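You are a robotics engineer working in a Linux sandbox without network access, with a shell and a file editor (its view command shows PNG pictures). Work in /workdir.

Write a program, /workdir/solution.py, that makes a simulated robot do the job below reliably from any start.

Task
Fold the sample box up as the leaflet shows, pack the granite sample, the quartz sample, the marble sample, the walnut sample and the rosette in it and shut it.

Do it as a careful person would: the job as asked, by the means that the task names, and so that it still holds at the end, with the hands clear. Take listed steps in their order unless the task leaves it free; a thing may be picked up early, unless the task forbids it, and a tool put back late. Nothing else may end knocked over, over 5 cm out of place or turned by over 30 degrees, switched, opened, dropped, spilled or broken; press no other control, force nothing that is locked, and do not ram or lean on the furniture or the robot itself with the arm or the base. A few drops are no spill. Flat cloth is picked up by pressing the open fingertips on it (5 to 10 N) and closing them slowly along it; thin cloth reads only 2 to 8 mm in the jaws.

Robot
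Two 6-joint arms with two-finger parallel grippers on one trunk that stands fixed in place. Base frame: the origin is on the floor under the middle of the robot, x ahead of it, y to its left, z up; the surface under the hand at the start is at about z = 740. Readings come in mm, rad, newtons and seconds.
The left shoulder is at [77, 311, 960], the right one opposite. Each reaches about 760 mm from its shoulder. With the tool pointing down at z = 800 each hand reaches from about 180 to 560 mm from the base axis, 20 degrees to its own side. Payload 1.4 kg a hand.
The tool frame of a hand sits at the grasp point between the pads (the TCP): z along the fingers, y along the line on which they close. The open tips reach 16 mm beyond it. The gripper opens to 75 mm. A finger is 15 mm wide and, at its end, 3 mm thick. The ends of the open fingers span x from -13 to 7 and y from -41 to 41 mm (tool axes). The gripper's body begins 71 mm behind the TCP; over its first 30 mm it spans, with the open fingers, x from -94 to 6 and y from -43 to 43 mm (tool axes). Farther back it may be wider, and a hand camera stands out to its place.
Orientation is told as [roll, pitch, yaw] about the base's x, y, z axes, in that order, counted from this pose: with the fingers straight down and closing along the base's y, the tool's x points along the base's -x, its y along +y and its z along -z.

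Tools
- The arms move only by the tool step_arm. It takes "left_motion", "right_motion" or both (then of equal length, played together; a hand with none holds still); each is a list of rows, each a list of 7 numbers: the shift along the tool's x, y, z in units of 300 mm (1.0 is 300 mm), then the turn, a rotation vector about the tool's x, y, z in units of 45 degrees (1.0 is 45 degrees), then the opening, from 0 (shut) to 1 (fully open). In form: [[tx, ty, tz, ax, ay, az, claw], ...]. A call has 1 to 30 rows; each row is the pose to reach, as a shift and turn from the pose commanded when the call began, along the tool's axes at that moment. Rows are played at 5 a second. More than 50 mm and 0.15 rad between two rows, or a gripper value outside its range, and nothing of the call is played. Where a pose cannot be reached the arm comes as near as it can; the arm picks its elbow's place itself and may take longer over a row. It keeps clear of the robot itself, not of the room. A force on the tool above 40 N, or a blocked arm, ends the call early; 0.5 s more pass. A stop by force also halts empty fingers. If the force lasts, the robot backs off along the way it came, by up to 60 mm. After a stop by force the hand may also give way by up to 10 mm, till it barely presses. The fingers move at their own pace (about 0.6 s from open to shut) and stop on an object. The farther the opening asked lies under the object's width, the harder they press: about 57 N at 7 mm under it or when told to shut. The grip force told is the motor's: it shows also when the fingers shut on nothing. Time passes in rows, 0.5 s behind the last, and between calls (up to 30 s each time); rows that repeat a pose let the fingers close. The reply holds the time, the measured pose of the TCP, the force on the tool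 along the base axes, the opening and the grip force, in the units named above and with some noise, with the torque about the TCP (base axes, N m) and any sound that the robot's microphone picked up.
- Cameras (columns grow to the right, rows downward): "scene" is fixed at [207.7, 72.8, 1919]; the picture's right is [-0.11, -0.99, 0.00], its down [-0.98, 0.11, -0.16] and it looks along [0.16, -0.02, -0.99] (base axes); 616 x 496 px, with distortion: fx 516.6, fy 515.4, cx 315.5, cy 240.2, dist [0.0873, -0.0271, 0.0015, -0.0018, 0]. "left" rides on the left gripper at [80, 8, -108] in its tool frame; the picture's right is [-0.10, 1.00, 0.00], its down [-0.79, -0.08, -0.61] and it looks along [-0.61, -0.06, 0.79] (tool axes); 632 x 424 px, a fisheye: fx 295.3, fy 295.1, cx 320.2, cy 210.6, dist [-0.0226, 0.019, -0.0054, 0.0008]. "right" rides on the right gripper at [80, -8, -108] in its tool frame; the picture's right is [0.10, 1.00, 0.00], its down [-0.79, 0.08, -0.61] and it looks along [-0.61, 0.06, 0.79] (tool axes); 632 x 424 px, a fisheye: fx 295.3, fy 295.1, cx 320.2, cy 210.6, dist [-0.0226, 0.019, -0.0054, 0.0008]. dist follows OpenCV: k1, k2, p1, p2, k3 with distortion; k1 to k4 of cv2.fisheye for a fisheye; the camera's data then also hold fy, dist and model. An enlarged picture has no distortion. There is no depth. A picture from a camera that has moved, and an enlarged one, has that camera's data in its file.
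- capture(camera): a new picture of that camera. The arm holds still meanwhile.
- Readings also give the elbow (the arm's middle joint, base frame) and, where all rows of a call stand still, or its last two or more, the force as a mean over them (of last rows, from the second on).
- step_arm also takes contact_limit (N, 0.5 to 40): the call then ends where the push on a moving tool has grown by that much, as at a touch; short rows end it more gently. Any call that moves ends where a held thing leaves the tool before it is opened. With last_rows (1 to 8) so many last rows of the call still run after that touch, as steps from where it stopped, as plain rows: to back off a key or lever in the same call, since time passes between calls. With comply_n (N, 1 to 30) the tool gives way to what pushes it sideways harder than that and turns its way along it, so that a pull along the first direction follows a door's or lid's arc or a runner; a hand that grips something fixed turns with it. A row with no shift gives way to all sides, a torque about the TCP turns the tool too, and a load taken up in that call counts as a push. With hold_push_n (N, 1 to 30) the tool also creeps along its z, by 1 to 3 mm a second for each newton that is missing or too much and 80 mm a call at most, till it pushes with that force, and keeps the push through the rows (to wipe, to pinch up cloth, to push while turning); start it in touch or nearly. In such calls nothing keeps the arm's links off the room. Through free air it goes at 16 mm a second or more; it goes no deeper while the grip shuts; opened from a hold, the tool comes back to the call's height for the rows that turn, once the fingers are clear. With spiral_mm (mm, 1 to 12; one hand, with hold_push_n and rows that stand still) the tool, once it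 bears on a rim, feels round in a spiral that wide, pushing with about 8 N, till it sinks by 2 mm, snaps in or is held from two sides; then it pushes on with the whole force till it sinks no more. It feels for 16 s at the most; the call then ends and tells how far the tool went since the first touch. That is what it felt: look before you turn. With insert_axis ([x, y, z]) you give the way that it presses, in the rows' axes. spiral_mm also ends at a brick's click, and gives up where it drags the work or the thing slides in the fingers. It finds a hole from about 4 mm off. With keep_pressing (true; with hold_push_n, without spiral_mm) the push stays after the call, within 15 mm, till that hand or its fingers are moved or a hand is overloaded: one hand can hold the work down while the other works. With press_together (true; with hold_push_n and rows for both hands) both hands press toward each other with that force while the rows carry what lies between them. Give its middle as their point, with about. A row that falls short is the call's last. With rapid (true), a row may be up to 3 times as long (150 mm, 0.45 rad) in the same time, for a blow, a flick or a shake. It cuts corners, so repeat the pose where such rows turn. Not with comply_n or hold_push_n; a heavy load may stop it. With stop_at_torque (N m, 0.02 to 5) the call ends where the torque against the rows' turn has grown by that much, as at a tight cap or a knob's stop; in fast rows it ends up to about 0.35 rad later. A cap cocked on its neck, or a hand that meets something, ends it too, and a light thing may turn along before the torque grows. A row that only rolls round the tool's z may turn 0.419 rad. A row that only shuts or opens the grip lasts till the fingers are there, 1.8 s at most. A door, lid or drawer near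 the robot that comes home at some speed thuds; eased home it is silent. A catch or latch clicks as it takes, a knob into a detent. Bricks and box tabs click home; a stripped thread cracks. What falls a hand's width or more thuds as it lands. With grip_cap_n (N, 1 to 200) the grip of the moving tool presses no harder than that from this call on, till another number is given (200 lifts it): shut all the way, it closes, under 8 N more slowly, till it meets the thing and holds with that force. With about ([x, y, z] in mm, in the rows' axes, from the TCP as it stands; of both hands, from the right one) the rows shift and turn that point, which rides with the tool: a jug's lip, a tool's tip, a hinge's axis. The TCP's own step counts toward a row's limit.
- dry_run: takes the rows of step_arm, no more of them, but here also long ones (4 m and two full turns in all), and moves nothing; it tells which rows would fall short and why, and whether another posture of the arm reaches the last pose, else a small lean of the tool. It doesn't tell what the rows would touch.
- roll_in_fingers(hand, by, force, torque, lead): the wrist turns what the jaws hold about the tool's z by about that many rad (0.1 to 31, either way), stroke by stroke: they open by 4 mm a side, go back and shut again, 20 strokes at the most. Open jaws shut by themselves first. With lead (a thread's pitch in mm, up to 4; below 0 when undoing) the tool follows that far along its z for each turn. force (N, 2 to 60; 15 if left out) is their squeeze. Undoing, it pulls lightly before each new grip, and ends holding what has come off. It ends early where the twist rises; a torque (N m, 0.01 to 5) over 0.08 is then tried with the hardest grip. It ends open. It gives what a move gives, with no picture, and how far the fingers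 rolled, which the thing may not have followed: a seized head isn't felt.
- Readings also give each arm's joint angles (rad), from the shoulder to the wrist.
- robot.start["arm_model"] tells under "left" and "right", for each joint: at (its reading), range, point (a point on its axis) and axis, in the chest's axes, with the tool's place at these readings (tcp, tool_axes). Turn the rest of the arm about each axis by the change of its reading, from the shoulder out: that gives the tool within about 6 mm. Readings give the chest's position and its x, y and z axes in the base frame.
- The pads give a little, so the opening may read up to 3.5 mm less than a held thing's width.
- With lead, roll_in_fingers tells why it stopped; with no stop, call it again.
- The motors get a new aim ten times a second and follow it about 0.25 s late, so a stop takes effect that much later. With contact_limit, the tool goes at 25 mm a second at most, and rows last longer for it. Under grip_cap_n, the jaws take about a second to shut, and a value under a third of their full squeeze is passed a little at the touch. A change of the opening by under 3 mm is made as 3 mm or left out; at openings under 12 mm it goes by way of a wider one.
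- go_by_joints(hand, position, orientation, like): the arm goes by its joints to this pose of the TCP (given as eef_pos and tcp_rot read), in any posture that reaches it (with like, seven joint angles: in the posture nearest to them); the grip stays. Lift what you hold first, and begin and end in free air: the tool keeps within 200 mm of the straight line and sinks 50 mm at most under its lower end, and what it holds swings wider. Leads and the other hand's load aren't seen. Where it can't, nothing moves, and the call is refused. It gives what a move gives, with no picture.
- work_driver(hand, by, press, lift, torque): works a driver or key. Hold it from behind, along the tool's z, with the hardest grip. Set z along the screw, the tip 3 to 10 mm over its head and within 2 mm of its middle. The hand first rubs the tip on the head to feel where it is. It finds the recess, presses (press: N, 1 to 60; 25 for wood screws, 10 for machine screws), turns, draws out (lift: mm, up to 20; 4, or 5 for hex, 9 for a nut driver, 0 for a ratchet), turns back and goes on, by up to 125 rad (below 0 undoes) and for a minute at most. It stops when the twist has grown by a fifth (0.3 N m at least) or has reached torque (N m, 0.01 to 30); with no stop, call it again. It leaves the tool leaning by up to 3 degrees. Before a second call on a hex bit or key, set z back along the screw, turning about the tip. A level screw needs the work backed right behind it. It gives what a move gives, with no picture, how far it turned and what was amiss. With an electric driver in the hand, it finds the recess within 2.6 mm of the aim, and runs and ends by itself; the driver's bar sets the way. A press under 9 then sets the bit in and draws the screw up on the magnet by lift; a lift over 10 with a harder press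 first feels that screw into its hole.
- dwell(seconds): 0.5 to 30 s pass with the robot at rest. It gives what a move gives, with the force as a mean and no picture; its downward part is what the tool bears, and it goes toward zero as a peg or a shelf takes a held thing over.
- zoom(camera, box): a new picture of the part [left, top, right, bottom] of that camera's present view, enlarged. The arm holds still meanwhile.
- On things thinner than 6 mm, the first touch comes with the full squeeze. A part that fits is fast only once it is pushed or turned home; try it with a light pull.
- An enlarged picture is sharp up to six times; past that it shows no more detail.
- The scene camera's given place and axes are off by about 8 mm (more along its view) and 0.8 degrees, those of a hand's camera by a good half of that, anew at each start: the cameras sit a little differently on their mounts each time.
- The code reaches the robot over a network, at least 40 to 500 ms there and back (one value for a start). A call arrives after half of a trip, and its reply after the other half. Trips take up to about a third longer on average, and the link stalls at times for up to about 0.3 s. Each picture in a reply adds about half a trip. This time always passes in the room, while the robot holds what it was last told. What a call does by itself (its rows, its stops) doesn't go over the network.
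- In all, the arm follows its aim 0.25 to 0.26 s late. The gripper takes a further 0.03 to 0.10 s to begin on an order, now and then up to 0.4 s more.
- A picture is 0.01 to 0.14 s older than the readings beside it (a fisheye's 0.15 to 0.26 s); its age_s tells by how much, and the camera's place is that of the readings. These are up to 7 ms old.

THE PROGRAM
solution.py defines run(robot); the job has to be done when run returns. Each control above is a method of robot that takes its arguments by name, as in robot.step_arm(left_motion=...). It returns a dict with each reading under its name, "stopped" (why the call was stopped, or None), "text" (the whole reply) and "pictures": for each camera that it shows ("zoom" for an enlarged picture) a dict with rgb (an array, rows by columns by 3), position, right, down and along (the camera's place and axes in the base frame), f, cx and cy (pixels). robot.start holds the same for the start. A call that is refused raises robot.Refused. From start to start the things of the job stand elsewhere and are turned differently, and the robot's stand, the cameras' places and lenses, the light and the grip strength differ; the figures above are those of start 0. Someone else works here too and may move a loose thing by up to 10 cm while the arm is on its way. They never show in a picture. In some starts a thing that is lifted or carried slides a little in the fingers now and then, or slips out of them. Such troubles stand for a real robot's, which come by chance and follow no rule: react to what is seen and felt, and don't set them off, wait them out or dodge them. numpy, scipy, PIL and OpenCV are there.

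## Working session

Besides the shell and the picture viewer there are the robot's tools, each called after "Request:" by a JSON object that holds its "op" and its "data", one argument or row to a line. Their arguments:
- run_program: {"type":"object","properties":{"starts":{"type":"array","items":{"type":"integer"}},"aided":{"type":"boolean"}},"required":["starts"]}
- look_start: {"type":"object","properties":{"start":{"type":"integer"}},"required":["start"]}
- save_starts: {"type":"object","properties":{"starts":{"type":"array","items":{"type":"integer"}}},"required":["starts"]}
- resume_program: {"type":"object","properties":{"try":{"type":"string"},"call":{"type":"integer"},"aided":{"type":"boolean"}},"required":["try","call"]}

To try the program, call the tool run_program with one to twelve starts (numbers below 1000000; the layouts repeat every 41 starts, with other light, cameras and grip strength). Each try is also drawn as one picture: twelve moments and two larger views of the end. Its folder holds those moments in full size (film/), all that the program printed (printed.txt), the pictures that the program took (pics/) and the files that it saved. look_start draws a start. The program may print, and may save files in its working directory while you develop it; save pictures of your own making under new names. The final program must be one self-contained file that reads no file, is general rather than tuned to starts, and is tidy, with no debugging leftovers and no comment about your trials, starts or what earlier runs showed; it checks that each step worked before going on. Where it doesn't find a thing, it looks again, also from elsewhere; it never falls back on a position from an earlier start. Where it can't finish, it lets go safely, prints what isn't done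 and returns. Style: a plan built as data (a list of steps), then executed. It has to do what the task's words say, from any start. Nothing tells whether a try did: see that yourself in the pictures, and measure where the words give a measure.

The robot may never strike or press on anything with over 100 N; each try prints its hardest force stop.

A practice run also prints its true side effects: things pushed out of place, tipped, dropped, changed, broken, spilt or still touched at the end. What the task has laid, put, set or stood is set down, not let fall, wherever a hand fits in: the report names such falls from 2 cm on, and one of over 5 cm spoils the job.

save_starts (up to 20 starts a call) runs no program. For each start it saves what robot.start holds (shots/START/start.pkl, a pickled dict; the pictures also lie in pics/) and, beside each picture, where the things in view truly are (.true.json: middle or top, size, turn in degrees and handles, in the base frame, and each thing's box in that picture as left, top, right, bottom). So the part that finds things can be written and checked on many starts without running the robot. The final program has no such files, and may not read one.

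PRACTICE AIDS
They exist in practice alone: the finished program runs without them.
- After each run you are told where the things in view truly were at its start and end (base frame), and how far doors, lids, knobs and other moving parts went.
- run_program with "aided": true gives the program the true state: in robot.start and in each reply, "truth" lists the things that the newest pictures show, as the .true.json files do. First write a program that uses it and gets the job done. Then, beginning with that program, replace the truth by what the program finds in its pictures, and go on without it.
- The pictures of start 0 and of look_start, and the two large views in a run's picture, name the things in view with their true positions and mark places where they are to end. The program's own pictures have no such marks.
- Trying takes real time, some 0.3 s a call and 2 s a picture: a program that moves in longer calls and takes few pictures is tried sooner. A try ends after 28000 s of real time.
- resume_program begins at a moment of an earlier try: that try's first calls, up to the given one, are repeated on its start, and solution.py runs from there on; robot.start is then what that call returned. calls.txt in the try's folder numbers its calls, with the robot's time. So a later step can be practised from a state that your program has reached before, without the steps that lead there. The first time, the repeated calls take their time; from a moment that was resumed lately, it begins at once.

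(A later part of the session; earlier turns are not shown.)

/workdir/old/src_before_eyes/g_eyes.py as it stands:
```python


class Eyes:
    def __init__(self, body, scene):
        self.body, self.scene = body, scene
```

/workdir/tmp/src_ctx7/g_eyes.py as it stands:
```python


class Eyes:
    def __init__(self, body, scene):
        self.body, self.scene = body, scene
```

```bash
cd /workdir; cat src/g_eyes.py
```

```text
# ------------------------------------------------------------------ seeing

CARD_BLUE = 1.6    # white card has this many times the share of blue that the table's wood has


def gripper_shapes(gap):
    """Convex pieces of a gripper, in the tool's frame."""
    finger = [(6, 0, 16), (-6, 0, 16), (6, 3, 16), (-6, 3, 16), (6, 8, -12), (-34, 8, -12), (-57, 0, -35), (6, 0, -35)]
    root = [(6, 0, -12), (6, 8, -12), (-34, 8, -12), (-57, 0, -35), (-98, 0, -52), (-98, 25, -55), (6, 25, -55),
            (6, 0, -71), (6, 25, -71), (-98, 25, -71)]
    jaws = [(np.array(piece) + (0, gap / 2, 0)) * (1, s, 1) for piece in (finger, root) for s in (1, -1)]
    return jaws + [np.array(list(product((-94, 8), (-52, 52), (-71, -105))), float)]


def past_gripper(view, mount, gap):
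    """The mask of where a hand's camera sees past its own gripper."""
    own = np.zeros(view.rgb.shape[:2], np.uint8)
    for shape in gripper_shapes(gap):
        uv = view.project(np.linspace(shape[:, None], shape, 6).reshape(-1, 3), mount)
        cv2.fillConvexPoly(own, cv2.convexHull(np.int32(uv[uv[:, 0] > -500])), 1)
    free = cv2.circle(np.zeros_like(own), np.int32(view.centre), 306, 1, -1) * (1 - own)
    return cv2.erode(free, np.ones((9, 9)), borderValue=0).astype(np.float32)


def slopes(image, blur):
    image = cv2.GaussianBlur(image, (0, 0), blur)
    return np.dstack([cv2.Sobel(image, cv2.CV_32F, *d, scale=1 / 8) for d in ((1, 0), (0, 1))])


class Sight(View):
    """A picture of a hand's camera, with what hides things in it and where it shows wood, white and edges."""

    def __init__(self, picture, arm, other):
        super().__init__(picture)
        self.arm, self.q, self.gap, self.other = arm, arm.q, arm.width, balls(other.name, other.q + other.offset)
        self.place()
        red, green, blue = np.moveaxis(self.rgb.astype(np.float32) + 1, -1, 0)
        soft = cv2.GaussianBlur(self.rgb.astype(np.float32) + 1, (0, 0), 1.0)
        share, bright = soft[..., 2] / soft[..., 0], np.percentile(soft[..., 0], 90)
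        wood = (share > 0.4) & (share < 0.7) & (soft[..., 1] < 0.88 * soft[..., 0]) & (soft[..., 0] > 0.4 * bright) & (soft[..., 0] < 253)
        self.wood = np.median(soft[wood], 0) if wood.sum() > 1500 else vec(0.8, 0.62, 0.44) * bright
        k = self.wood[2] / self.wood[0]
        paleness = np.clip((share / k - 1) / (CARD_BLUE - 1), 0, 1.2)
        lit = np.clip((soft[..., 0] / self.wood[0] - 0.45) / 0.2, 0, 1)
        self.white = np.float32(lit * np.clip(paleness * 2.5 - 0.75, 0, 1))
        self.table = np.float32(lit * np.clip(1.5 - paleness * 3, 0, 1))
        card = np.float32(blue - k * red)
        level = cv2.blur(cv2.dilate(cv2.GaussianBlur(card, (0, 0), 1.0), np.ones((7, 7))), (5, 5))
        level = np.maximum(level, 0.25 * (CARD_BLUE - 1) * self.wood[2])
        self.edges = np.dstack([slopes(card, 0.8) / level[..., None], slopes(np.log(red + green + blue + 60), 0.8)]).astype(np.float32)

    def place(self):
        """Sets the camera's pose and the mask of the arms by the calibration."""
        self.pose = self.arm.pose_at(self.q) @ self.arm.mount
        self.free = past_gripper(self, self.arm.mount, self.gap)
        for uv, far, radius in zip(self.project(self.other), norm(self.other - self.pose.p), BALL_RADII):
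            if uv[0] > -500:
                cv2.circle(self.free, np.int32(uv), int(1.1 * self.focal[0] * np.arcsin(min(radius / far, 1))), 0, -1)

    def clear_of(self, *things):
        """The mask of where the picture shows neither the robot nor these things, given as tests of lines of sight."""
        height, width = self.free.shape
        flat = (np.mgrid[1.5:width:4, 1.5:height:4].T - self.centre) / self.focal
        angles, k = np.linspace(0, 1.4, 50), self.dist
        off = np.interp(norm(flat), angles * np.polyval([*k[3::-1], 1], angles ** 2), angles)[..., None]
        far = self.pose @ (1500 * np.concatenate([unit(flat) * np.sin(off), np.cos(off)], -1))
        covered = np.any([through(self.pose.p, far, *CHEST)] + [thing(self.pose.p, far) for thing in things], 0)
        return self.free * cv2.resize(cv2.erode(np.float32(~covered), np.ones((3, 3))), (width, height), interpolation=cv2.INTER_NEAREST)

    def sees(self, points):
        """Whether these points are in the picture and not behind the robot."""
        return (self.at(self.free, points) > 0.99) & ~through(self.pose.p, points, *CHEST)

    def at(self, image, points):
        return sample(image, self.project(points))

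    def search(self, uv, normal, kind, spread):
        """The best edge near each place along its normal, within about `spread` pixels: its merit and its distance."""
        reach = int(np.clip(2 * np.percentile(spread, 80), 2, 30)) + 1
        steps = np.arange(-reach, reach + 1, dtype=np.float32)
        n = np.float32(normal)[:, None]
        g = sample(self.edges, np.float32(uv)[:, None] + steps[:, None] * n)
        across, along = g[..., ::2] * n[..., :1] + g[..., 1::2] * n[..., 1:], g[..., ::2] * n[..., 1:] - g[..., 1::2] * n[..., :1]
        aligned = (across ** 2 / (across ** 2 + along ** 2 + 1e-9)) ** 2
        fall, shade = -across[..., 0] / 0.1, np.abs(across[..., 1]) / 0.03
        kind = kind[:, None]
        pale = np.where(kind == ANY, np.abs(fall), fall)
        use_shade = (kind != STRONG) & (shade > pale)
        value = np.where(use_shade, shade, pale)
        a, b, c = value[:, :-2], value[:, 1:-1], value[:, 2:]
        distance = steps[1:-1] + np.clip(0.5 * (a - c) / np.minimum(a - 2 * b + c, -1e-6), -0.5, 0.5)
        merit = ((b >= a) & (b > c)) * np.clip(b, 0, 1) * np.where(use_shade, aligned[..., 1], aligned[..., 0])[:, 1:-1]
        merit = merit * np.exp(-0.5 * (distance / np.float32(spread)[:, None]) ** 2)
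        best = np.arange(len(uv)), merit.argmax(1)
        return merit[best], distance[best]


# A shape gives, for states (rows of numbers) and an eye, points on its edges, the way along them, the way out of the
# shape, and their kind: hidden, white card against something else, card against card, or a change of any colour.

HIDDEN, STRONG, WEAK, ANY = range(4)
WEIGHT, CHANCE = vec(0, 1, 0.4, 1), vec(0, 0.35, 0.25, 0.35)
JOINTED = list(PANELS)[1:]


def state_poses(states):
    """States begin with x, y, yaw and then height, pitch and roll."""
    x, y, yaw, z, pitch, roll = np.moveaxis(states[..., :6], -1, 0)
    return Pose(np.stack([x, y, TABLE_Z + z], -1), rz(yaw) @ ry(pitch) @ rx(roll))


def state_of(pose, *more):
    return vec(*pose.p[:2], pose.yaw(), 0, 0, 0, *more)


def box_state(scene):
    return state_of(scene.box, *(scene.angles[name] for name in JOINTED))


class BoxShape:
    def __init__(self, scene):
        self.scene = scene
        flat, out, own, mate = [], [], [], []
        names = list(PANELS)
        self.off = np.zeros((len(names), 540, 320), np.uint8)
        for i, panel in enumerate(PANELS.values()):
            inside = cv2.fillPoly(np.zeros((540, 320), np.uint8), [np.int32(np.round(panel.corners + (160, 200)))], 1)
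            self.off[i] = np.minimum(ndimage.distance_transform_edt(1 - inside), 99)
        for i, (name, panel) in enumerate(PANELS.items()):
            for p, n in zip(*edge_points([panel.corners] + (SLOTS if name == "floor" else []), 8, 6)):
                creases = [j for j, other in enumerate(PANELS.values()) if other.parent and name in (names[j], other.parent)
                           and abs((p - other.crease[:2]) @ other.out[:2]) < 1 and self.off[j, int(p[1] + 200), int(p[0] + 160)] < 3]
                if not creases or creases == [i]:
                    flat.append((*p, CARD / 2)), out.append((*n, 0)), own.append(i), mate.append(names.index(panel.parent) if creases else i)
        self.flat, self.out, self.own, self.mate = (np.array(a) for a in (flat, out, own, mate))
        self.body = (self.own[:, None] == np.arange(len(names))) | (self.mate[:, None] == np.arange(len(names)))

    @staticmethod
    def panels(states):
        box, poses = state_poses(states), fold(dict(zip(["floor"] + JOINTED, np.r_[[0 * states[:, 0]], states[:, 6:].T])))
        poses = [box @ pose for pose in poses.values()]
        return Pose(np.stack([a.p for a in poses], 1), np.stack([a.R for a in poses], 1))

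    def crossings(self, panels, eye, points):
        """For each point (rows) and panel (columns): how far behind the point its line of sight passes, and how far beside."""
        back = panels.inv()
        eyes = np.float32(back @ eye[..., None, :])[:, :, None]
        rays = np.float32(points - eye[..., None, :])[:, None] @ np.float32(panels.R)
        t = (CARD / 2 - eyes[..., 2]) / (rays[..., 2] + np.float32(1e-6))
        u, v = (np.clip(eyes[..., k] + t * rays[..., k] + (160.5, 200.5)[k], 0, (319, 539)[k]).astype(int) for k in (0, 1))
        beside = np.where(t > 0, self.off[np.arange(len(PANELS))[:, None], v, u], 99)
        return np.swapaxes((t - 1) * np.float32(norm(points - eye[..., None, :]))[:, None], 1, 2), np.swapaxes(beside, 1, 2)

    def hides(self, eye, points):
        """Whether the box, as it is known, stands before these points."""
        behind, beside = self.crossings(self.panels(box_state(self.scene)[None]), eye, points.reshape(1, -1, 3))
        return ((behind < -3) & (beside < 3)).any(-1).reshape(points.shape[:-1])

    def outline(self, states, eye, every=1):
        flat, out, own, mate, body = (a[::every] for a in (self.flat, self.out, self.own, self.mate, self.body))
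        panels = self.panels(states)
        side = np.sign((panels.inv() @ eye[..., None, :])[..., 2] - CARD / 2)
        frames = panels[:, own]
        points, out, face = frames @ flat, (frames.R @ out[..., None])[..., 0], frames.R[..., 2]
        along, ray = np.cross(face, out), unit(points - eye[..., None, :])
        rim = unit(np.cross(along, ray)) * -side[:, own, None]
        rim *= np.sign((rim * out).sum(-1))[..., None]
        crease = own != mate
        points = points + CARD / 2 * np.where(crease[:, None], rim, face * side[:, own, None])
        behind, beside = self.crossings(panels, eye, points)
        hidden = (~body & (behind < -2.5) & (beside < 1.5)).any(-1) | crease & (side[:, own] == side[:, mate])
        on_card = (~body & (beside < 3.5)).any(-1)
        on_card |= self.scene.behind_leaflet(eye[..., None, :], points + 900 * ray)
        cut_shows = ~crease & (-(out * ray).sum(-1) > norm(points - eye[..., None, :]) / 900)
        return points, along, rim, np.where(hidden, HIDDEN, np.where(on_card & ~cut_shows, WEAK, STRONG))


class BlockShape:
    """A sample; `hides` tells which points something else covers."""

    def __init__(self, name, hides=None, frame=Pose()):
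        self.hides, self.frame = hides, frame
        half, points, along, faces = vec(*SAMPLES[name]) / 2, [], [], []
        for k, a, b in product(range(3), (-1, 1), (-1, 1)):
            e, first, second = np.eye(3)[k], a * np.eye(3)[k - 1], b * np.eye(3)[k - 2]
            for t in np.linspace(-0.8, 0.8, 2 if k == 2 else 7):
                points.append((t * e + first + second) * half + half * UP), along.append(e), faces.append((first, second))
        self.points, self.along, self.faces = np.array(points), np.array(along), np.array(faces)

    def outline(self, states, eye, every=1):
        pose = self.frame @ state_poses(states)
        points, turn, faces = pose.spread(self.points[::every]), Pose(0 * pose.p, pose.R), self.faces[::every]
        shown = [(turn.spread(faces[:, k]) * (eye - points)).sum(-1) > 0 for k in (0, 1)]
        kind = np.where(shown[0] & shown[1], WEAK, np.where(shown[0] | shown[1], ANY, HIDDEN))
        kind = np.where(self.points[::every, 2] < 1, np.minimum(kind, WEAK), kind)
        if self.hides:
            kind[self.hides(eye, points)] = HIDDEN
        return points, turn.spread(self.along[::every]), turn.spread(faces.sum(1)), kind


class Rigid:
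    """A shape that is moved as a whole, and so looks as it does in one state."""

    def __init__(self, shape, state):
        self.shape, self.state = shape, state

    def outline(self, states, eye, every=1):
        points, along, out, kind = (a[0] for a in self.shape.outline(self.state[None], eye, every))
        move, seen = state_poses(states) @ state_poses(self.state).inv(), kind != HIDDEN
        turn = Pose(0 * move.p, move.R)
        return move.spread(points[seen]), turn.spread(along[seen]), turn.spread(out[seen]), np.tile(kind[seen], (len(states), 1))


def in_picture(sight, points, along, out):
    """Places of edge points in a picture, their outward normals and the pixels that a millimetre takes there."""
    uv = sight.project(points)
    d = unit(sight.project(points + along) - uv + 1e-9)
    normal = np.stack([d[..., 1], -d[..., 0]], -1)
    normal *= np.where(((sight.project(points + out) - uv) * normal).sum(-1) < 0, -1, 1)[..., None]
    return uv, normal, sight.focal[0] / norm(points - sight.pose.p)


def merits(sight, points, along, out, kind, tolerance):
    """How well each edge point is borne out within a tolerance (mm), and its kind as this picture has it."""
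    kind = np.where(sight.sees(points), kind, HIDDEN)
    merit, seen = np.zeros(kind.shape), kind != HIDDEN
    if seen.any():
        uv, normal, scale = in_picture(sight, points[seen], along[seen], out[seen])
        merit[seen] = sight.search(uv, normal, kind[seen], np.hypot(0.8, tolerance * scale))[0]
    return merit, kind


def scores(sights, shape, states, tolerance, every=1):
    """How well each of these states of a shape fits the pictures."""
    total = np.zeros(len(states))
    for sight, first in product(sights, range(0, len(states), 200)):
        merit, kind = merits(sight, *shape.outline(states[first:first + 200], sight.pose.p, every), tolerance)
        total[first:first + 200] += every * (WEIGHT[kind] * (merit - CHANCE[kind])).sum(1)
    return total


def polish(sights, shape, state, prior, doubt, tolerances=(3, 2, 1.4, 1)):
    """Draws a shape onto the edges near it; gives the state and the doubt that is left of each number."""
    for tolerance in tolerances:
        H, b = np.diag(doubt ** -2.0), (prior - state) / doubt ** 2
        for sight in sights:
            points, along, out, kind = shape.outline(state + np.r_[[0 * state], 0.01 * np.eye(len(state))], sight.pose.p)
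            seen = (kind[0] != HIDDEN) & sight.sees(points[0])
            if seen.any():
                uv, normal, scale = in_picture(sight, points[0, seen], along[0, seen], out[0, seen])
                J = np.clip(((sight.project(points[1:, seen]) - uv) * normal).sum(-1).T / 0.01, -20, 20)
                merit, distance = sight.search(uv, normal, kind[0, seen], np.hypot(0.8, tolerance * scale))
                weight = merit * WEIGHT[kind[0, seen]] / (1.0 + (1.5 * scale) ** 2)
                H, b = H + (J.T * weight) @ J, b + (J.T * weight) @ distance
        state = state + np.linalg.solve(H, b)
    return state, np.sqrt(np.diag(np.linalg.inv(H)))


def around(state, *ranges):
    """States on a grid round a state; a range is the index of a number, how far it may change and in what steps."""
    steps = np.meshgrid(*[np.arange(-far, far + step / 2, step) for _, far, step in ranges], indexing="ij")
    states = np.tile(state, (steps[0].size, 1))
    states[:, [r[0] for r in ranges]] += np.stack([s.ravel() for s in steps], 1)
    return states


def peaks(states, score, apart, count):
    """The best states that lie well apart."""
    best, score = [], score.copy()
    while len(best) < count and score.max() > -np.inf:
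        best.append(states[score.argmax()])
        score[np.maximum(norm(states[:, :2] - best[-1][:2]) / apart[0], np.abs(wrap(states[:, 2] - best[-1][2])) / apart[1]) < 1] = -np.inf
    return best


def unlikely(change, doubt):
    """What a change costs in score; it grows slowly, as things are sometimes moved far."""
    return 2 * np.log1p((change / doubt) ** 2)


def borne_out(sights, shape, state):
    """The merit of each edge point that must show, and whether it is in view, for each picture."""
    found = [merits(sight, *shape.outline(state[None], sight.pose.p), 1.6) for sight in sights]
    shown = np.array([np.isin(kind[0], (STRONG, ANY)) for _, kind in found])
    return np.array([merit[0] for merit, _ in found]) * shown, shown


# -------------------------------------------------------- finding the things

COLOURS = {"granite sample": (-0.45, 0.21, 0.52), "quartz sample": (0.25, 0.21, 0.52), "marble sample": (0.33, 0.29, 0.55),
           "walnut sample": (-0.4, 0.02, 0.2), "rosette": (0.45, 0.21, 0.51)}    # as top_colour tells them
CELL = 5.0
FIELD = np.stack(np.meshgrid(np.arange(0, 1100, CELL), np.arange(-900, 700, CELL), [TABLE_Z], indexing="ij"), -1)[:, :, 0]


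def find_blank(sights):
    """The pose of the flat blank and the shots of it; no shots where it is not found."""
    seen = np.array([sight.sees(FIELD) for sight in sights])
    evidence = sum(sight.at(sight.white - sight.table, FIELD) * s for sight, s in zip(sights, seen)) / (0.5 + seen.sum(0))
    states, score = [], []
    for yaw in range(0, 360, 5):
        inside = cv2.fillPoly(np.zeros((161, 161), np.float32), [np.int32(np.round(OUTLINE @ rz(yaw)[:2, :2].T / CELL + 80))[:, ::-1]], 1)
        ring = cv2.dilate(inside, np.ones((13, 13))) - inside
        fit = cv2.filter2D(np.float32(evidence), -1, inside / inside.sum() - ring / ring.sum(), borderType=cv2.BORDER_CONSTANT)
        states.append((*FIELD[np.unravel_index(fit.argmax(), fit.shape)][:2], yaw, 0, 0, 0)), score.append(fit.max())
    tries = []
    for state in peaks(np.array(states), np.array(score), (40, 20), 4):
        fits = [(sight, *fit_blank(sight, state_poses(state))) for sight in sights]
        tries.append([fit for fit in fits if fit[3] > 60])
    fits = max(tries, key=lambda fits: sum(fit[3] for fit in fits))
    if sum(fit[3] for fit in fits) < 170:
        return None, []
    sight, camera = max(fits, key=lambda fit: fit[3])[:2]
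    place = sight.pose @ camera.inv()
    return on_table(*place.p[:2], place.yaw()), [(sight.arm.name, sight.q, camera, H) for sight, camera, H, _ in fits]


def find_leaflet(sights, masks):
    """The pose of the leaflet, a pale board that leans back with wood before and beside its foot."""
    across = np.linspace(-195, 195, 9)
    inside = np.array([(x, y, 0) for x in (15, 60) for y in across] + [(x, y, 0) for x in (35, 85, 110) for y in (-198, 198)])
    beside = np.array([(x, y, 0) for x in (10, 35, 60, 85, 110) for y in (-224, 224)] + [(-10, y, 17) for y in across])
    points, sign = np.r_[inside, beside], np.r_[np.ones(len(inside)), -np.ones(len(beside))]
    state = vec(700, -100, 0, 0, -60, 0)
    for ranges in ((0, 250, 12), (1, 300, 12), (2, 15, 5)), ((0, 16, 4), (1, 16, 4), (2, 5, 1)):
        states = around(state, *ranges)
        places, score = state_poses(states).spread(points), 0
        for sight, mask in zip(sights, masks):
            inner, outer = np.moveaxis(sight.at(np.dstack([0.5 * sight.white - sight.table, sight.table - 0.5]) * mask[..., None], places), -1, 0)
            score = score + np.where(sign > 0, inner, outer).sum(1)
        state = states[score.argmax()]
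    return state_poses(state)


def map_table(sights, masks):
    """The corners of the table top: the rectangle that holds the most wood and the least else."""
    evidence = -0.01 + sum(sight.at((sight.table - 0.55) * mask, FIELD) for sight, mask in zip(sights, masks))
    spans = [slice(None), slice(None)]
    for axis in (1, 0, 1, 0):
        total = np.r_[0, np.cumsum((evidence[spans[0]] if axis else evidence[:, spans[1]].T).sum(0))]
        spans[axis] = slice(*np.unravel_index(np.triu(total - total[:, None]).argmax(), (len(total),) * 2))
    top = FIELD[spans[0], spans[1]]
    return top[0, 0, :2], top[-1, -1, :2]


def find_lumps(sights, masks, corners):
    """The middles of what has a sample's size and is paler or darker than the wood round it, the likeliest first."""
    points = FIELD + 12 * UP
    on_top = ((points[..., :2] > corners[0]) & (points[..., :2] < corners[1])).all(-1)
    seen = np.array([on_top * sight.at(mask, points) * (400 / norm(points - sight.pose.p)) ** 2 for sight, mask in zip(sights, masks)])
    shade = np.array([np.log(sight.at(sight.rgb, points)[..., 0] + 10.0) - np.log(sight.wood[0]) for sight in sights])
    shade, wood = ((seen * a).sum(0) / (seen.sum(0) + 1e-6) for a in (shade, [sight.at(sight.table, points) for sight in sights]))
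    radius = CELL * norm(np.moveaxis(np.mgrid[-13:14, -13:14], 0, -1))
    disc, ring = (np.float32(where / where.sum()) for where in (radius < 24, (radius > 50) & (radius < 62)))
    wood *= np.clip(1.3 + 3.5 * (shade - cv2.filter2D(shade * wood, -1, ring) / (cv2.filter2D(wood, -1, ring) + 0.01)), 0, 1)
    fit = cv2.filter2D(seen.any(0) - wood, -1, disc) * np.sqrt(np.abs(cv2.filter2D(wood, -1, ring)))
    found = (fit > 0.35) & (fit == ndimage.maximum_filter(fit, 15))
    return FIELD[found][np.argsort(-fit[found]), :2]


def fit_block(sights, shape, state, far, turn, others=()):
    """A sample near a state and off the places of others: its state, its score and the share of its edges that is borne out."""
    states = around(state, (0, far, 4), (1, far, 4), (2, turn, 7.5))
    nearest = np.min([norm(states[:, :2] - other) for other in others] + [np.full(len(states), 99)], 0)
    states = states[nearest >= min(40, nearest.max())]
    state = states[scores(sights, shape, states, 3.5, 2).argmax()]
    state = polish(sights, shape, state, state, vec(10, 10, 15, 1, 0.3, 0.3))[0]
    merit, shown = borne_out(sights, shape, state)
    return state, scores(sights, shape, state[None], 1.6)[0], merit.sum() / (3 + shown.sum())


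def top_colour(sights, pose):
    """The colour of a sample's top against the table's: logarithms of its brightness and of its shares of green and blue."""
    points = pose @ np.array([(x, y, 20) for x, y in product(np.linspace(-17, 17, 7), repeat=2)])
    colours = np.concatenate([(sight.at(sight.rgb, points)[sight.sees(points)] + 2.0) / sight.wood for sight in sights])
    red, green, blue = np.log(colours).T
    return np.median([green, green - red, blue - red], 1)


def find_samples(sights, masks, corners, names, hides):
    """The poses of those of the named samples that lie on the table."""
    found = []
    for middle in find_lumps(sights, masks, corners)[:len(names) + 4]:
        round_it = vec(*middle, TABLE_Z + 20) + 30 * np.r_[np.eye(3)[:2], -np.eye(3)[:2]]
        near = sorted((s for s in sights if s.sees(round_it).all()), key=lambda s: norm(s.pose.p - round_it[0]))[:3]
        fits = {SAMPLES[name]: name for name in names if near}
        fits = {size: fit_block(near, BlockShape(name, hides), vec(*middle, 0, 0, 0, 0), 28, 45 if size[0] == size[1] else 90) for size, name in fits.items()}
        for name in names if near else ():
            state, score, _ = fits[SAMPLES[name]]
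            unlike = (((top_colour(near, state_poses(state)) - COLOURS[name]) / (0.25, 0.04, 0.12)) ** 2).sum()
            if score > 4.5 * len(near):
                found.append((score / len(near) - 2 * np.log1p(unlike), name, on_table(*state[:3])))
    places = {}
    for _, name, place in sorted(found, key=lambda f: -f[0]):
        if name not in places and all(norm(place.p - other.p) > 44 for other in places.values()):
            places[name] = place
    return places


def follow_box(sights, shape, prior, doubt, wide):
    """Fits the box to pictures; gives its state, the doubt that is left, the share of its edges that is borne out and a score."""
    starts = [prior]
    if wide:
        states = around(prior, (0, 144, 12), (1, 144, 12), (2, 45, 5))
        card = card_points(dict(zip(JOINTED, prior[6:])))
        places = state_poses(states).spread(card[::len(card) // 110])
        fit = sum(s.at(s.clear_of(shape.scene.behind_leaflet) * (s.white - 2 * s.table), places).sum(1) for s in sights)
        starts += peaks(states, fit, (25, 11), 5)
    found = []
    for start in starts:
        states = around(start, (0, 20, 4), (1, 20, 4), (2, 6, 2))
        fit = scores(sights, Rigid(shape, start), states, 3, 2) - unlikely(states[:, :3] - prior[:3], doubt[:3]).sum(1)
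        found.append((fit.max(), states[fit.argmax()]))
    best = None
    for rough, state in sorted(found, key=lambda f: -f[0])[:2]:
        if best and (rough < 0.6 * max(f[0] for f in found) or norm(state[:2] - best[1][:2]) < 6):
            break
        state, left = settle_box(sights, shape, state, prior, doubt, wide)
        score = scores(sights, shape, state[None], 1.6)[0] - unlikely(state - prior, doubt).sum()
        best = (score, state, left) if best is None or score > best[0] else best
    merit, shown = borne_out(sights, shape, best[1])
    return best[1], best[2], merit.sum() / (5 + shown.sum()), best[0]


FOLLOWS = {"back wall": "lid", "lid": "lid flap", "front wall": "wall top", "wall top": "inner wall"}


def settle_box(sights, shape, state, prior, doubt, wide):
    """Tries each doubtful crease at all its angles and draws the whole onto the edges."""
    spread = np.zeros(len(state))

    def drawn(state):
        return polish(sights, shape, state, np.where(np.abs(state - prior) > 2 * doubt, state, prior), doubt)

    state, left = drawn(state)
    for _ in range(2 if wide else 0):
        merit, shown = (a.sum(0) for a in borne_out(sights, shape, state))
        amiss = np.bincount(shape.own, 0.5 * shown - merit, len(PANELS))[1:] > 1
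        amiss = {name for name, bad in zip(JOINTED, amiss) if bad}
        for _ in range(3):
            amiss |= {PANELS[name].parent for name in amiss if name != "floor"}
        for i, name in enumerate(JOINTED, 6):
            if doubt[i] < (0.4 if name in amiss else 6):
                continue
            angles = np.r_[state[i], np.arange(-60 if name == "lid" else -4, 160 if "lid " in name else 94 if name == "wall top" else 126, 1.5)]
            states = np.tile(state, (len(angles), 1))
            states[:, i] = angles
            if name in FOLLOWS:
                level = states.copy()
                level[:, 6 + JOINTED.index(FOLLOWS[name])] -= angles - state[i]
                states = np.r_[states, level]
            fit = scores(sights, shape, states, 2.2) - unlikely(states - prior, doubt) @ np.where(doubt < 6, 2.0, 1.0)
            state, weight = states[fit.argmax()], np.exp((fit - fit.max()) / 1.2)
            spread[i] = np.sqrt(np.average((states[:, i] - state[i]) ** 2, weights=weight))
        state, left = drawn(state)
    return state, np.minimum(np.maximum(left, spread), np.maximum(doubt, np.abs(state - prior)))
```

```bash
cd /workdir; cat src/d_view.py src/dev.py; cat exp/e57.py; cat sm.sh lg.sh
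```

```text
# ----------------------------------------------------------------- cameras

class View:
    """A picture with its lens and the place of its camera."""

    def __init__(self, picture, pose=None):
        self.rgb = np.asarray(picture["rgb"])
        self.pose = camera_pose(picture) if pose is None else pose
        self.focal = vec(picture["f"], picture.get("fy", picture["f"]))
        self.centre = vec(picture["cx"], picture["cy"])
        self.model, self.dist = picture.get("model"), picture.get("dist")

    def project(self, points, pose=None):
        c = (pose or self.pose).inv() @ points
        x, y, z, k = c[..., 0], c[..., 1], c[..., 2], self.dist
        if self.model == "fisheye":
            r = np.hypot(x, y) + 1e-9
            a = np.arctan2(r, z)
            s = a * (1 + a ** 2 * (k[0] + a ** 2 * (k[1] + a ** 2 * (k[2] + a ** 2 * k[3])))) / r
            u, v = np.where(a < 1.06, x * s, -9), y * s
        else:
            z = np.maximum(z, 1e-3)
            u, v = np.clip(x / z, -1.5, 1.5), np.clip(y / z, -1.5, 1.5)
            if self.model == "radial":
                r2 = u * u + v * v
                s = 1 + r2 * (k[0] + r2 * (k[1] + r2 * k[4]))
                u, v = u * s + 2 * k[2] * u * v + k[3] * (r2 + 2 * u * u), v * s + k[2] * (r2 + 2 * v * v) + 2 * k[3] * u * v
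        return np.stack([u, v], -1) * self.focal + self.centre


def sample(image, uv, outside=0):
    """Bilinear values of an image at pixel places of any shape."""
    flat = np.asarray(uv, np.float32).reshape(-1, 2)
    rows = np.pad(flat, ((0, 1024 - len(flat) % 1024), (0, 0))).reshape(-1, 1024, 2)
    out = cv2.remap(image, rows, None, cv2.INTER_LINEAR, borderMode=cv2.BORDER_CONSTANT, borderValue=outside)
    return out.reshape((-1,) + image.shape[2:])[:len(flat)].reshape(np.shape(uv)[:-1] + image.shape[2:])


# --------------------------------------------------------------- the blank

def dark_mask(view):
    """Where the picture shows the black grippers (or anything else as dark)."""
    value = cv2.GaussianBlur(view.rgb.max(2), (0, 0), 1)
    mask = cv2.morphologyEx((value < 0.45 * np.percentile(value, 90)).astype(np.uint8), cv2.MORPH_OPEN, np.ones((5, 5)))
    return cv2.dilate(mask, np.ones((9, 9))).astype(np.float32)


def find_edges(image, blocked, uv, normal, reach):
    """The steepest fall of brightness along each normal: its distance and whether there is one."""
    blur = max(0.7, reach / 12)
    steps = np.arange(-reach - 1, reach + 1.01, 0.5)
    line = uv[:, None] + steps[None, :, None] * normal[:, None]
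    value = sample(cv2.GaussianBlur(image, (0, 0), blur), line)
    bad = sample(blocked, line, 1) > 0.01
    fall = np.where(bad[:, 1:-1], 0, value[:, :-2] - value[:, 2:])
    i = np.clip(fall.argmax(1), 1, fall.shape[1] - 2)
    a, b, c = (fall[np.arange(len(i)), i + k] for k in (-1, 0, 1))
    distance = steps[1:-1][i] + 0.5 * np.clip(0.5 * (a - c) / (a - 2 * b + c - 1e-6), -1, 1)
    return distance, (b > 5.6 / blur) & (a > 0) & (c > 0) & ~bad[:, len(steps) // 2]


def fit_blank(view, blank, reaches=(30, 20, 12, 8, 5, 3, 3)):
    """The camera's pose relative to the flat blank, its information matrix and the count of agreeing edge points."""
    flat, normals = edge_points([OUTLINE] + SLOTS)
    slit = (np.abs(np.abs(flat[:, 0]) - 98.5) < 2.5) & (np.abs(flat[:, 1]) < 139) & (np.abs(normals[:, 0]) > 0.9)
    narrow = slit | ((np.abs(flat[:, 1] + 75) < 4) & (np.abs(flat[:, 0]) < 73))
    points = np.c_[flat, np.full(len(flat), CARD)]
    normals = np.c_[normals, np.zeros(len(flat))]
    blue, blocked = view.rgb[..., 2].astype(np.float32), dark_mask(view)
    camera = blank.inv() @ view.pose
    for reach in reaches:
        uv = view.project(points, camera)
        along = unit(view.project(points + np.cross(UP, normals), camera) - uv + 1e-9)
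        n = np.c_[along[:, 1], -along[:, 0]]
        n *= np.sign(((view.project(points + normals, camera) - uv) * n).sum(1))[:, None]
        distance, found = find_edges(blue, blocked, uv, n, reach)
        found &= ~narrow | (reach <= 4)
        J = np.stack([((view.project(points, nudge(camera, e)) - uv) * n).sum(1) / e.sum()
                      for e in np.diag([0.1] * 3 + [1e-3] * 3)], 1)
        J[~found] = 0
        x = np.zeros(6)
        for k in range(8):
            weight = found / (1 + ((distance - J @ x) / max(0.4, reach / 4 / (1 + k / 3))) ** 2) ** 2
            H = (J.T * weight) @ J + np.diag([1e-3] * 3 + [1e2] * 3)
            x = np.linalg.solve(H, (J.T * weight) @ distance)
        camera = nudge(camera, x)
    return camera, H, int((weight > 0.5).sum())


# ------------------------------------------------------------- calibration

def calibrate(arms, shots, blank):
    """Fits joint offsets, camera mounts and the blank's pose to shots (hand, q, camera in the blank, information)."""
    fixed = []
    for hand, q, seen, H in shots:
        spread = 0.3 ** 2 * np.linalg.inv(H) + np.diag([0.5 ** 2] * 3 + [np.radians(0.12) ** 2] * 3)
        fixed.append((q + SAG * weight_torques(hand, q), np.linalg.cholesky(np.linalg.inv(spread)).T))
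    prior = np.r_[np.tile(np.r_[[0.8, 0.6, 0.6, 1.5, 1.5, 1.5], [4.0] * 3, np.radians([0.5] * 3)], 2), 50, 50, 0.3, 0.3]

    def unpack(x):
        x = x * prior
        mounts = {h: nudge(arms[h].mount_told, x[12 * i + 6:12 * i + 12]) for i, h in enumerate(HANDS)}
        return {h: x[12 * i:12 * i + 6] for i, h in enumerate(HANDS)}, mounts, nudge(blank, [*x[24:27], 0, 0, x[27]])

    def misses(x):
        offsets, mounts, place = unpack(x)
        out = []
        for (hand, _, seen, _), (q, weight) in zip(shots, fixed):
            d = (place @ seen).inv() @ tool_at(hand, q + offsets[hand]) @ mounts[hand]
            out.append(weight @ np.r_[d.p, log_rot(d.R)])
        return np.r_[np.concatenate(out), x]

    best = least_squares(misses, np.zeros(28), loss="soft_l1", f_scale=2.0, max_nfev=12)
    offsets, mounts, place = unpack(best.x)
    for h in HANDS:
        arms[h].offset, arms[h].mount = offsets[h], mounts[h]
    return place, np.linalg.norm(best.fun[:-28].reshape(-1, 6), axis=1)


# ---- development helpers
import pickle, os, time, traceback
np.set_printoptions(precision=1, suppress=True, linewidth=200)
SHORT = {'right side': 'RS', 'left side': 'LS', 'right front ear': 'RFE', 'left front ear': 'LFE', 'right back ear': 'RBE', 'left back ear': 'LBE',
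         'front wall': 'FW', 'wall top': 'WT', 'inner wall': 'IW', 'back wall': 'BW', 'lid': 'LID', 'lid flap': 'FLAP', 'right lid wing': 'RW', 'left lid wing': 'LW'}
def log(*a):
    with open('log.txt', 'a') as f: print(*a, file=f)
def truth_line(reply):
    return ' '.join('%s=%.0f' % (SHORT[t['name'][11:]], t['now']) for t in reply.get('truth', []) if t['name'][11:] in SHORT and abs(t['now']) > 1.5)
class Counter:
    def __init__(self, robot, n=0):
        self._r, self.n, self.start, self.Refused, self.last = robot, n, robot.start, robot.Refused, robot.start
    def __getattr__(self, name):
        def call(**kw):
            try:
                r = getattr(self._r, name)(**kw)
            finally:
                self.n += 1
            self.last = r
            odd = [l for l in r["text"].split("\n") if not l.startswith("stopped") and name in ('step_arm', 'go_by_joints', 'dwell') and not l.startswith(('time_s', 'left_', 'right_', 'chest ')) and 'joints allow a turn' not in l and 'stops so far' not in l]
            if odd or r['stopped']: log('    <%d %s %s %d rows: %s | %s>' % (self.n, name, [k[0] for k in kw if 'motion' in k], len(kw.get('left_motion') or kw.get('right_motion') or ()), str(r["stopped"])[:60], " / ".join(odd)[:70]))
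            return r
        return call
class _P(pickle.Pickler):
    def persistent_id(self, o):
        if isinstance(o, Counter): return 'robot'
        if isinstance(o, BoxShape): return 'shape'
        if (isinstance(o, type) or callable(o)) and globals().get(getattr(o, '__name__', '')) is o and getattr(o, '__module__', '') == __name__: return o.__name__
def save_state(job, note='', *things):
    robot = job.body.robot; coming, job.coming = job.coming, []
    for v in job.lenses.values(): v.rgb = np.zeros(v.rgb.shape[:2] + (0,))
    _P(open('state_%d.pkl' % robot.n, 'wb')).dump((job,) + things); job.coming = coming
    log('[%d t=%.0f cpu=%.0f] %s' % (robot.n, robot.last.get('time_s', -1), time.process_time(), note))
def load_state(robot, run, call):
    robot = Counter(robot, call)
    class U(pickle.Unpickler):
        def persistent_load(self, i): return robot if i == 'robot' else None if i == 'shape' else globals()[i]
    out = U(open('/workdir/runs/%s/state_%d.pkl' % (run, call), 'rb')).load(); out[0].shape = BoxShape(out[0].scene)
    return out if len(out) > 1 else out[0]
def true_box(truth):
    T = {t['name']: t for t in truth}
    if 'sample box' not in T: return None
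    return on_table(*T['sample box']['centre'][:2], T['sample box']['yaw'])
class DevJob(Job):
    fix, detail = None, False
    def look(self, hand):
        s = super().look(hand); r = self.body.robot.last; self.truth = r.get('truth', []); self.shot = self.body.robot.n; sc = self.scene
        _P(open('look_%03d.pkl' % self.shot, 'wb')).dump(dict(picture={k: v for k, v in r['pictures'][hand].items() if k != 'rgb'}, hand=hand, truth=self.truth, scene=sc, doubt=self.doubt, fix=self.fix))
        return s
    def off(self):
        B = true_box(self.truth)
        if B is None or self.fix is None: return ''
        d = (self.fix @ B).inv() @ self.scene.box
        return 'err %.0f,%.0f/%.1f' % (*d.p[:2], d.yaw())
    def survey(self):
        super().survey(); B = true_box(self.body.robot.start.get('truth') or self.truth); sc = self.scene
        self.fix = B and sc.box @ B.inv()
        log('survey box', sc.box.p, '%.0f' % sc.box.yaw(), 'fix', B and sc.box.p - B.p, 'leaflet', sc.leaflet.p, '%.0f' % sc.leaflet.yaw(), 'table', *sc.corners, [a.offset for a in self.arms.values()])
    def hunt(self, sights=()):
        super().hunt(sights); log('  #%d hunt' % self.shot, *['%s %s' % (n[:3], state_of(p)[:3].round()) for n, p in self.scene.samples.items()])
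    def inspect(self, hand, *outcomes, alone=True):
        expected = outcomes[0] if outcomes else ()
        try:
            out = super().inspect(hand, *outcomes, alone=alone)
        except Trouble:
            log('  #%d LOST' % self.shot, truth_line(self.body.robot.last)); raise
        T = {t['name'][11:]: t['now'] for t in self.truth if 'now' in t}; A = self.scene.angles
        log('  #%d inspect x%d box %s %s' % (self.shot, len(out), state_of(self.scene.box)[:3].round(), self.off()),
            *['%s=%.0f%s' % (SHORT[n], A[n], '(%.0f%s)' % (T[n], '!' * int(abs(T[n] - A[n]) > 5)) if n in T else '') for n in JOINTED if n in expected or abs(T.get(n, A[n]) - A[n]) > 5 or (not T and abs(A[n]) > 1)])
        return out
    def glance(self, sight):
        box = self.scene.box; ok = super().glance(sight); d = box.inv() @ self.scene.box
        log('  #%d glance %s %s moved %.0f,%.0f/%.1f %s' % (self.shot, sight.arm.name[0], 'ok' if ok else 'FAILED', *d.p[:2], d.yaw(), self.off()))
        return ok
    def spot(self, sights, name, place, *a):
        out = super().spot(sights, name, place, *a); T = {t['name']: t for t in self.truth}
        log('  #%d spot %s' % (self.shot, name[:3]), out and (out.p - place.p)[:2], out and name in T and self.fix and 'err %s' % (out.p - self.fix @ vec(*T[name]['centre']))[:2], T.get(name, {}).get('centre'))
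        return out
    def grip_as_seen(self, sight, name, put):
        before = put.grip; super().grip_as_seen(sight, name, put); log('  held', name[:3], 'w %.1f' % sight.arm.width, put.grip.p - before.p, np.degrees(log_rot(put.grip.R @ before.R.T)))
    def carry(self, hand, pick, boxes):
        log('  carry', hand[0], type(pick).__name__, '%.0f' % getattr(pick, 'angle', 0), state_of(boxes[0])[:3].round(), '->', state_of(boxes[-1])[:3].round()); return super().carry(hand, pick, boxes)
    def slide(self, name, *a):
        out = super().slide(name, *a); log('  slide', name, a, out); return out
    def begin(self, step):
        detail, self.detail = self.detail, False; hand, strokes = super().begin(step); self.detail = detail
        log('  begin', hand[0], *['%s(%s)' % (type(s).__name__, ','.join('%s=%.0f' % (k[:4], v) for k, v in vars(s).items() if isinstance(v, (int, float)) and k not in ('cost', 'lead'))) for s in strokes[:2]])
        return hand, strokes
    def play(self, hand, way, box=None, cap=200):
        stop = super().play(hand, way, box, cap); a, F = self.arms[hand], self.scene.box
        with open('moves.txt', 'a') as f:
            print(self.body.robot.n, hand[0], 'tip', F.inv() @ (a.pose @ TIP), 'goal', F.inv() @ (a.goal @ TIP), 'F', F.R.T @ a.force, 'w %.1f/%.0f g %.0f' % (a.width, a.gap, a.grip), stop or '', file=f)
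        if self.detail and len(way) + (way[-1].pose is not None) > 1: self.note(hand)
        return stop
    def note(self, hand, text='', w=230):
        r = self.body.robot.zoom(camera=hand, box=[320 - w, 424 - w * 1.34 - 60, 320 + w, 424 - 60]); log('    #%d %s %s: %s' % (self.body.robot.n, hand[0], text, truth_line(r)))
    def take_on(self, step):
        i = 29 - len(self.coming)
        save_state(self, 'step %d %s%s' % (i, step.title, ' (try %d)' % (self.tried + 1) if self.tried else ''))
        self.detail = isinstance(step, self.detailed)
        try: super().take_on(step)
        except Exception as e:
            log('  FAULT %r' % e, '' if isinstance(e, Trouble) else traceback.format_exc()[-900:]); raise
        finally: self.detail = False
    def let_go(self):
        log('  let go'); super().let_go()
DevJob.detailed = (ShutStep,)
def dev_run(job, first=None):
    try:
        if first is None: work(job)
        else: print([s.title for s in execute(job, make_plan(side_order(job.scene))[first:])]); job.park()
    except Exception as e:
        log('CRASH', traceback.format_exc()[-1200:]); print('crash', repr(e)[:80])
    save_state(job, 'END')
def run(robot):
    dev_run(DevJob(Counter(robot)))
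#!/bin/bash
# sm.sh RUN : retries, faults and the end of each start
for d in runs/$1_start*; do echo "${d#runs/}: $(grep -o 'step [0-9]* .*(try [0-9]*)' $d/log.txt | awk '{n[$2]++} END {for (k in n) printf "%s:+%d ", k, n[k]}' | tr ' ' '\n' | sort -n | tr '\n' ' ') carries $(grep -c ' carry ' $d/log.txt) stops $(grep -c 'stopped in' $d/log.txt) lost $(grep -c LOST $d/log.txt) | $(grep inspect $d/log.txt | tail -1 | sed 's/.*err//' | cut -c1-70)"; done
#!/bin/bash
# lg.sh RUN FROMSTEP [N]
sed -n "/\] step $2 /,\$p" runs/$1/log.txt | grep -v 'glance . ok' | sed 's/inspect/I/; s/ sample//g; s/ t=-1//; s/  */ /g' | cut -c1-190 | head -${3:-60}
```

```bash
cd /workdir; cat exp/e58.py; cat tmp/st.py; python3 tmp/st.py 101 102 | tail -40; cat tmp/t2.py | head -30
```

```text
def run(robot):
    k = int(open('/workdir/tmp/k').read()); open('/workdir/tmp/k', 'w').write(str(k + 1))
    job = load_state(robot, '102_start46', 110); plan = make_plan(['right', 'left']); step = plan[2]; job.coming = plan[3:]
    back, squeeze, pin = [(12, 17, 24), (0, 22, 30), (12, 22, 30)][k]
    hand, (flip,) = job.begin(step); a = job.arms[hand]
    flip.pin[0] -= back; flip.span += back; flip.PIN = pin
    def show(t):
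        r = robot.zoom(camera=hand, box=[320 - 130, 150, 320 + 130, 324]); F = job.scene.box.inv() @ a.pose
        print(t, 'tips', job.tip(hand, job.scene.box, 1), job.tip(hand, job.scene.box, -1), 'w %.1f g %.0f F %.0f' % (a.width, a.grip, norm(a.force)), truth_line(r))
    job.play(hand, flip.land()); job.play(hand, [To(gap=0)], cap=squeeze); show('grip'); flip.gripped(a.width)
    for i in (1, 2):
        job.play(hand, flip.roll((i - 1) * 17, i * 17), cap=squeeze + i % 2); show(i * 17)
    job.play(hand, flip.leave()); show('left')
import re, glob, sys, numpy as np
rows = []
for f in sorted(sum((glob.glob('/workdir/runs/%s_start*/log.txt' % r) for r in sys.argv[1:]), [])):
    A, title, cur = {}, '', None
    for l in open(f):
        m = re.match(r'\[\d+ .*\] step (\d+) (.*)', l)
        if m: title = m[2]
        m = re.match(r'  begin (.) (Bend|Flip)\((.*?)\)', l)
        if m: cur = (m[1], m[2], dict(kv.split('=') for kv in m[3].split(',')))
        m = re.match(r'  #\d+ inspect x\d box \[(.*?)\] err (\S+) (.*)', l)
        if m and cur:
            key = 'IW' if 'inner' in title else 'FLAP' if 'flap' in title else ('R' if 'right' in title else 'L') + ('W' if 'wing' in title else 'S')
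            a = float(re.search(r'\b%s=(-?\d+)' % key, m[3])[1]); b = A.get(key, 0); A[key] = a
            ok = a > 55 if cur[1] == 'Bend' else a - b > 3.5
            x, y, yaw = map(float, m[1].split()); P = {'RS': (120, 0), 'LS': (-120, 0), 'IW': (0, -165), 'FLAP': (0, 305), 'RW': (112, 225), 'LW': (-112, 225)}[key]
            c, s = np.cos(np.radians(yaw)), np.sin(np.radians(yaw)); p = np.array([x + c * P[0] - s * P[1], y + s * P[0] + c * P[1]])
            d = p - (60, 300 if cur[0] == 'l' else -300)
            rows.append((cur[1], ok, f.split('/')[-2], key, cur[0], b, a, cur[2], np.hypot(*d), np.degrees(np.arctan2(d[1], d[0])), m[2])); cur = None
for kind in ('Flip', 'Bend'):
    R = [r for r in rows if r[0] == kind]; print(kind, sum(r[1] for r in R), len(R))
    for lo, hi in ((0, 300), (300, 350), (350, 400), (400, 450), (450, 700)): print('  reach', lo, '%d/%d' % (sum(r[1] for r in R if lo <= r[8] < hi), sum(lo <= r[8] < hi for r in R)), end='')
    print()
    for r in R:
        if not r[1]: print('  ', r[2], r[3], r[4], '%.0f->%.0f' % r[5:7], *['%s=%s' % (k, r[7][k]) for k in ('side', 'tilt', 'lean') if k in r[7]], 'reach %.0f az %.0f' % r[8:10], r[10])
   101_start44 LS r 3->3 side=-1 tilt=0 reach 443 az 27 -0,-1/-0.2
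   101_start44 LS r 3->3 side=-1 tilt=0 reach 443 az 28 2,-4/0.3
   101_start59 LS r 0->2 side=1 tilt=0 reach 433 az 23 1,2/0.4
   101_start59 LS r 2->0 side=1 tilt=0 reach 430 az 23 4,-1/0.7
   101_start60 LS r 0->2 side=1 tilt=0 reach 409 az -13 1,-0/0.0
   101_start60 IW r 10->11 side=1 tilt=0 reach 325 az 27 -0,-2/0.5
   101_start60 IW r 16->18 side=1 tilt=0 reach 326 az 28 3,-1/0.4
   101_start60 FLAP r 21->23 side=-1 tilt=0 reach 435 az -35 1,-2/0.1
   101_start61 LS r 0->2 side=-1 tilt=0 reach 382 az 27 1,1/0.2
   101_start61 LS r 2->5 side=-1 tilt=0 reach 388 az 27 1,-0/-0.5
   101_start61 RS r 7->7 side=-1 tilt=0 reach 237 az -6 2,1/0.3
   101_start79 LS r 0->0 side=1 tilt=0 reach 430 az 12 4,1/-0.4
   101_start79 IW r 10->13 side=1 tilt=0 reach 403 az 37 3,-0/-0.3
   102_start46 LS r 0->0 side=1 tilt=0 reach 389 az 4 5,2/0.4
   102_start46 LS r 0->3 side=1 tilt=0 reach 390 az 4 4,1/0.8
   102_start46 LS r 3->3 side=1 tilt=0 reach 390 az 4 5,1/0.8
   102_start46 LS r 3->2 side=1 tilt=0 reach 392 az 5 5,-1/0.7
   102_start46 LS r 2->0 side=1 tilt=0 reach 396 az 5 4,2/0.5
   102_start46 LS r 0->0 side=1 tilt=0 reach 394 az 5 4,1/0.7
   102_start47 LS r 0->0 side=-1 tilt=0 reach 479 az 7 3,-0/0.6
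   102_start47 IW r 14->17 side=1 tilt=0 reach 352 az 43 3,-1/-0.3
   102_start47 LW r 0->3 side=1 tilt=0 reach 411 az -11 0,-0/-0.3
   102_start48 LW r 12->8 side=1 tilt=0 reach 401 az -0 0,-2/-0.4
   102_start50 IW r 10->12 side=1 tilt=0 reach 326 az 44 3,2/0.4
Bend 85 99
  reach 0 20/25  reach 300 17/18  reach 350 15/20  reach 400 20/23  reach 450 13/13
   101_start43 RS r 17->53 side=1 tilt=0 lean=15 reach 354 az 18 -0,2/-0.5
   101_start59 RS r 17->53 side=1 tilt=0 lean=15 reach 415 az 38 -1,3/-0.0
   101_start60 FLAP r 19->21 side=-1 tilt=0 lean=8 reach 433 az -36 3,-1/0.0
   101_start61 RS r 21->48 side=-1 tilt=0 lean=15 reach 243 az -4 3,2/0.1
   101_start61 RW r 20->50 side=-1 tilt=0 lean=15 reach 264 az -12 1,0/-0.7
   101_start79 RS r 17->55 side=1 tilt=0 lean=15 reach 383 az 31 -1,2/-0.5
   102_start45 RS r 18->19 side=-1 tilt=0 lean=15 reach 261 az 2 1,1/-0.2
   102_start45 RS r 25->25 side=-1 tilt=0 lean=15 reach 273 az 4 1,-0/-0.2
   102_start45 LS r 18->22 side=1 tilt=0 lean=15 reach 385 az 5 2,-0/0.4
   102_start45 LS r 22->18 side=1 tilt=0 lean=15 reach 373 az 3 5,1/-0.6
   102_start45 IW r 16->16 side=1 tilt=0 lean=15 reach 338 az 38 0,2/-0.2
   102_start50 RW r 21->48 side=1 tilt=0 lean=15 reach 287 az -0 -1,-3/0.3
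   102_start50 FLAP r 17->49 side=-1 tilt=0 lean=15 reach 417 az -5 3,-0/0.8
   102_start84 RS r 17->51 side=1 tilt=0 lean=15 reach 355 az 18 2,1/0.2
from rl import *
import json, pickle
def scene_of(n):
    start = pickle.load(open('/workdir/shots/%d/start.pkl' % n, 'rb')); T = {}
    for f in glob.glob('/workdir/shots/%d/pics/*.true.json' % n):
        d = json.load(open(f)); d = d if isinstance(d, list) else next(v for v in d.values() if isinstance(v, list))
        T.update({t['name']: t for t in d})
    return start, T
if __name__ == '__main__':
    start, T = scene_of(0)
    for k, t in T.items():
        if not k.startswith('sample box,') and 'now' not in t: print(str(t)[:160])
```

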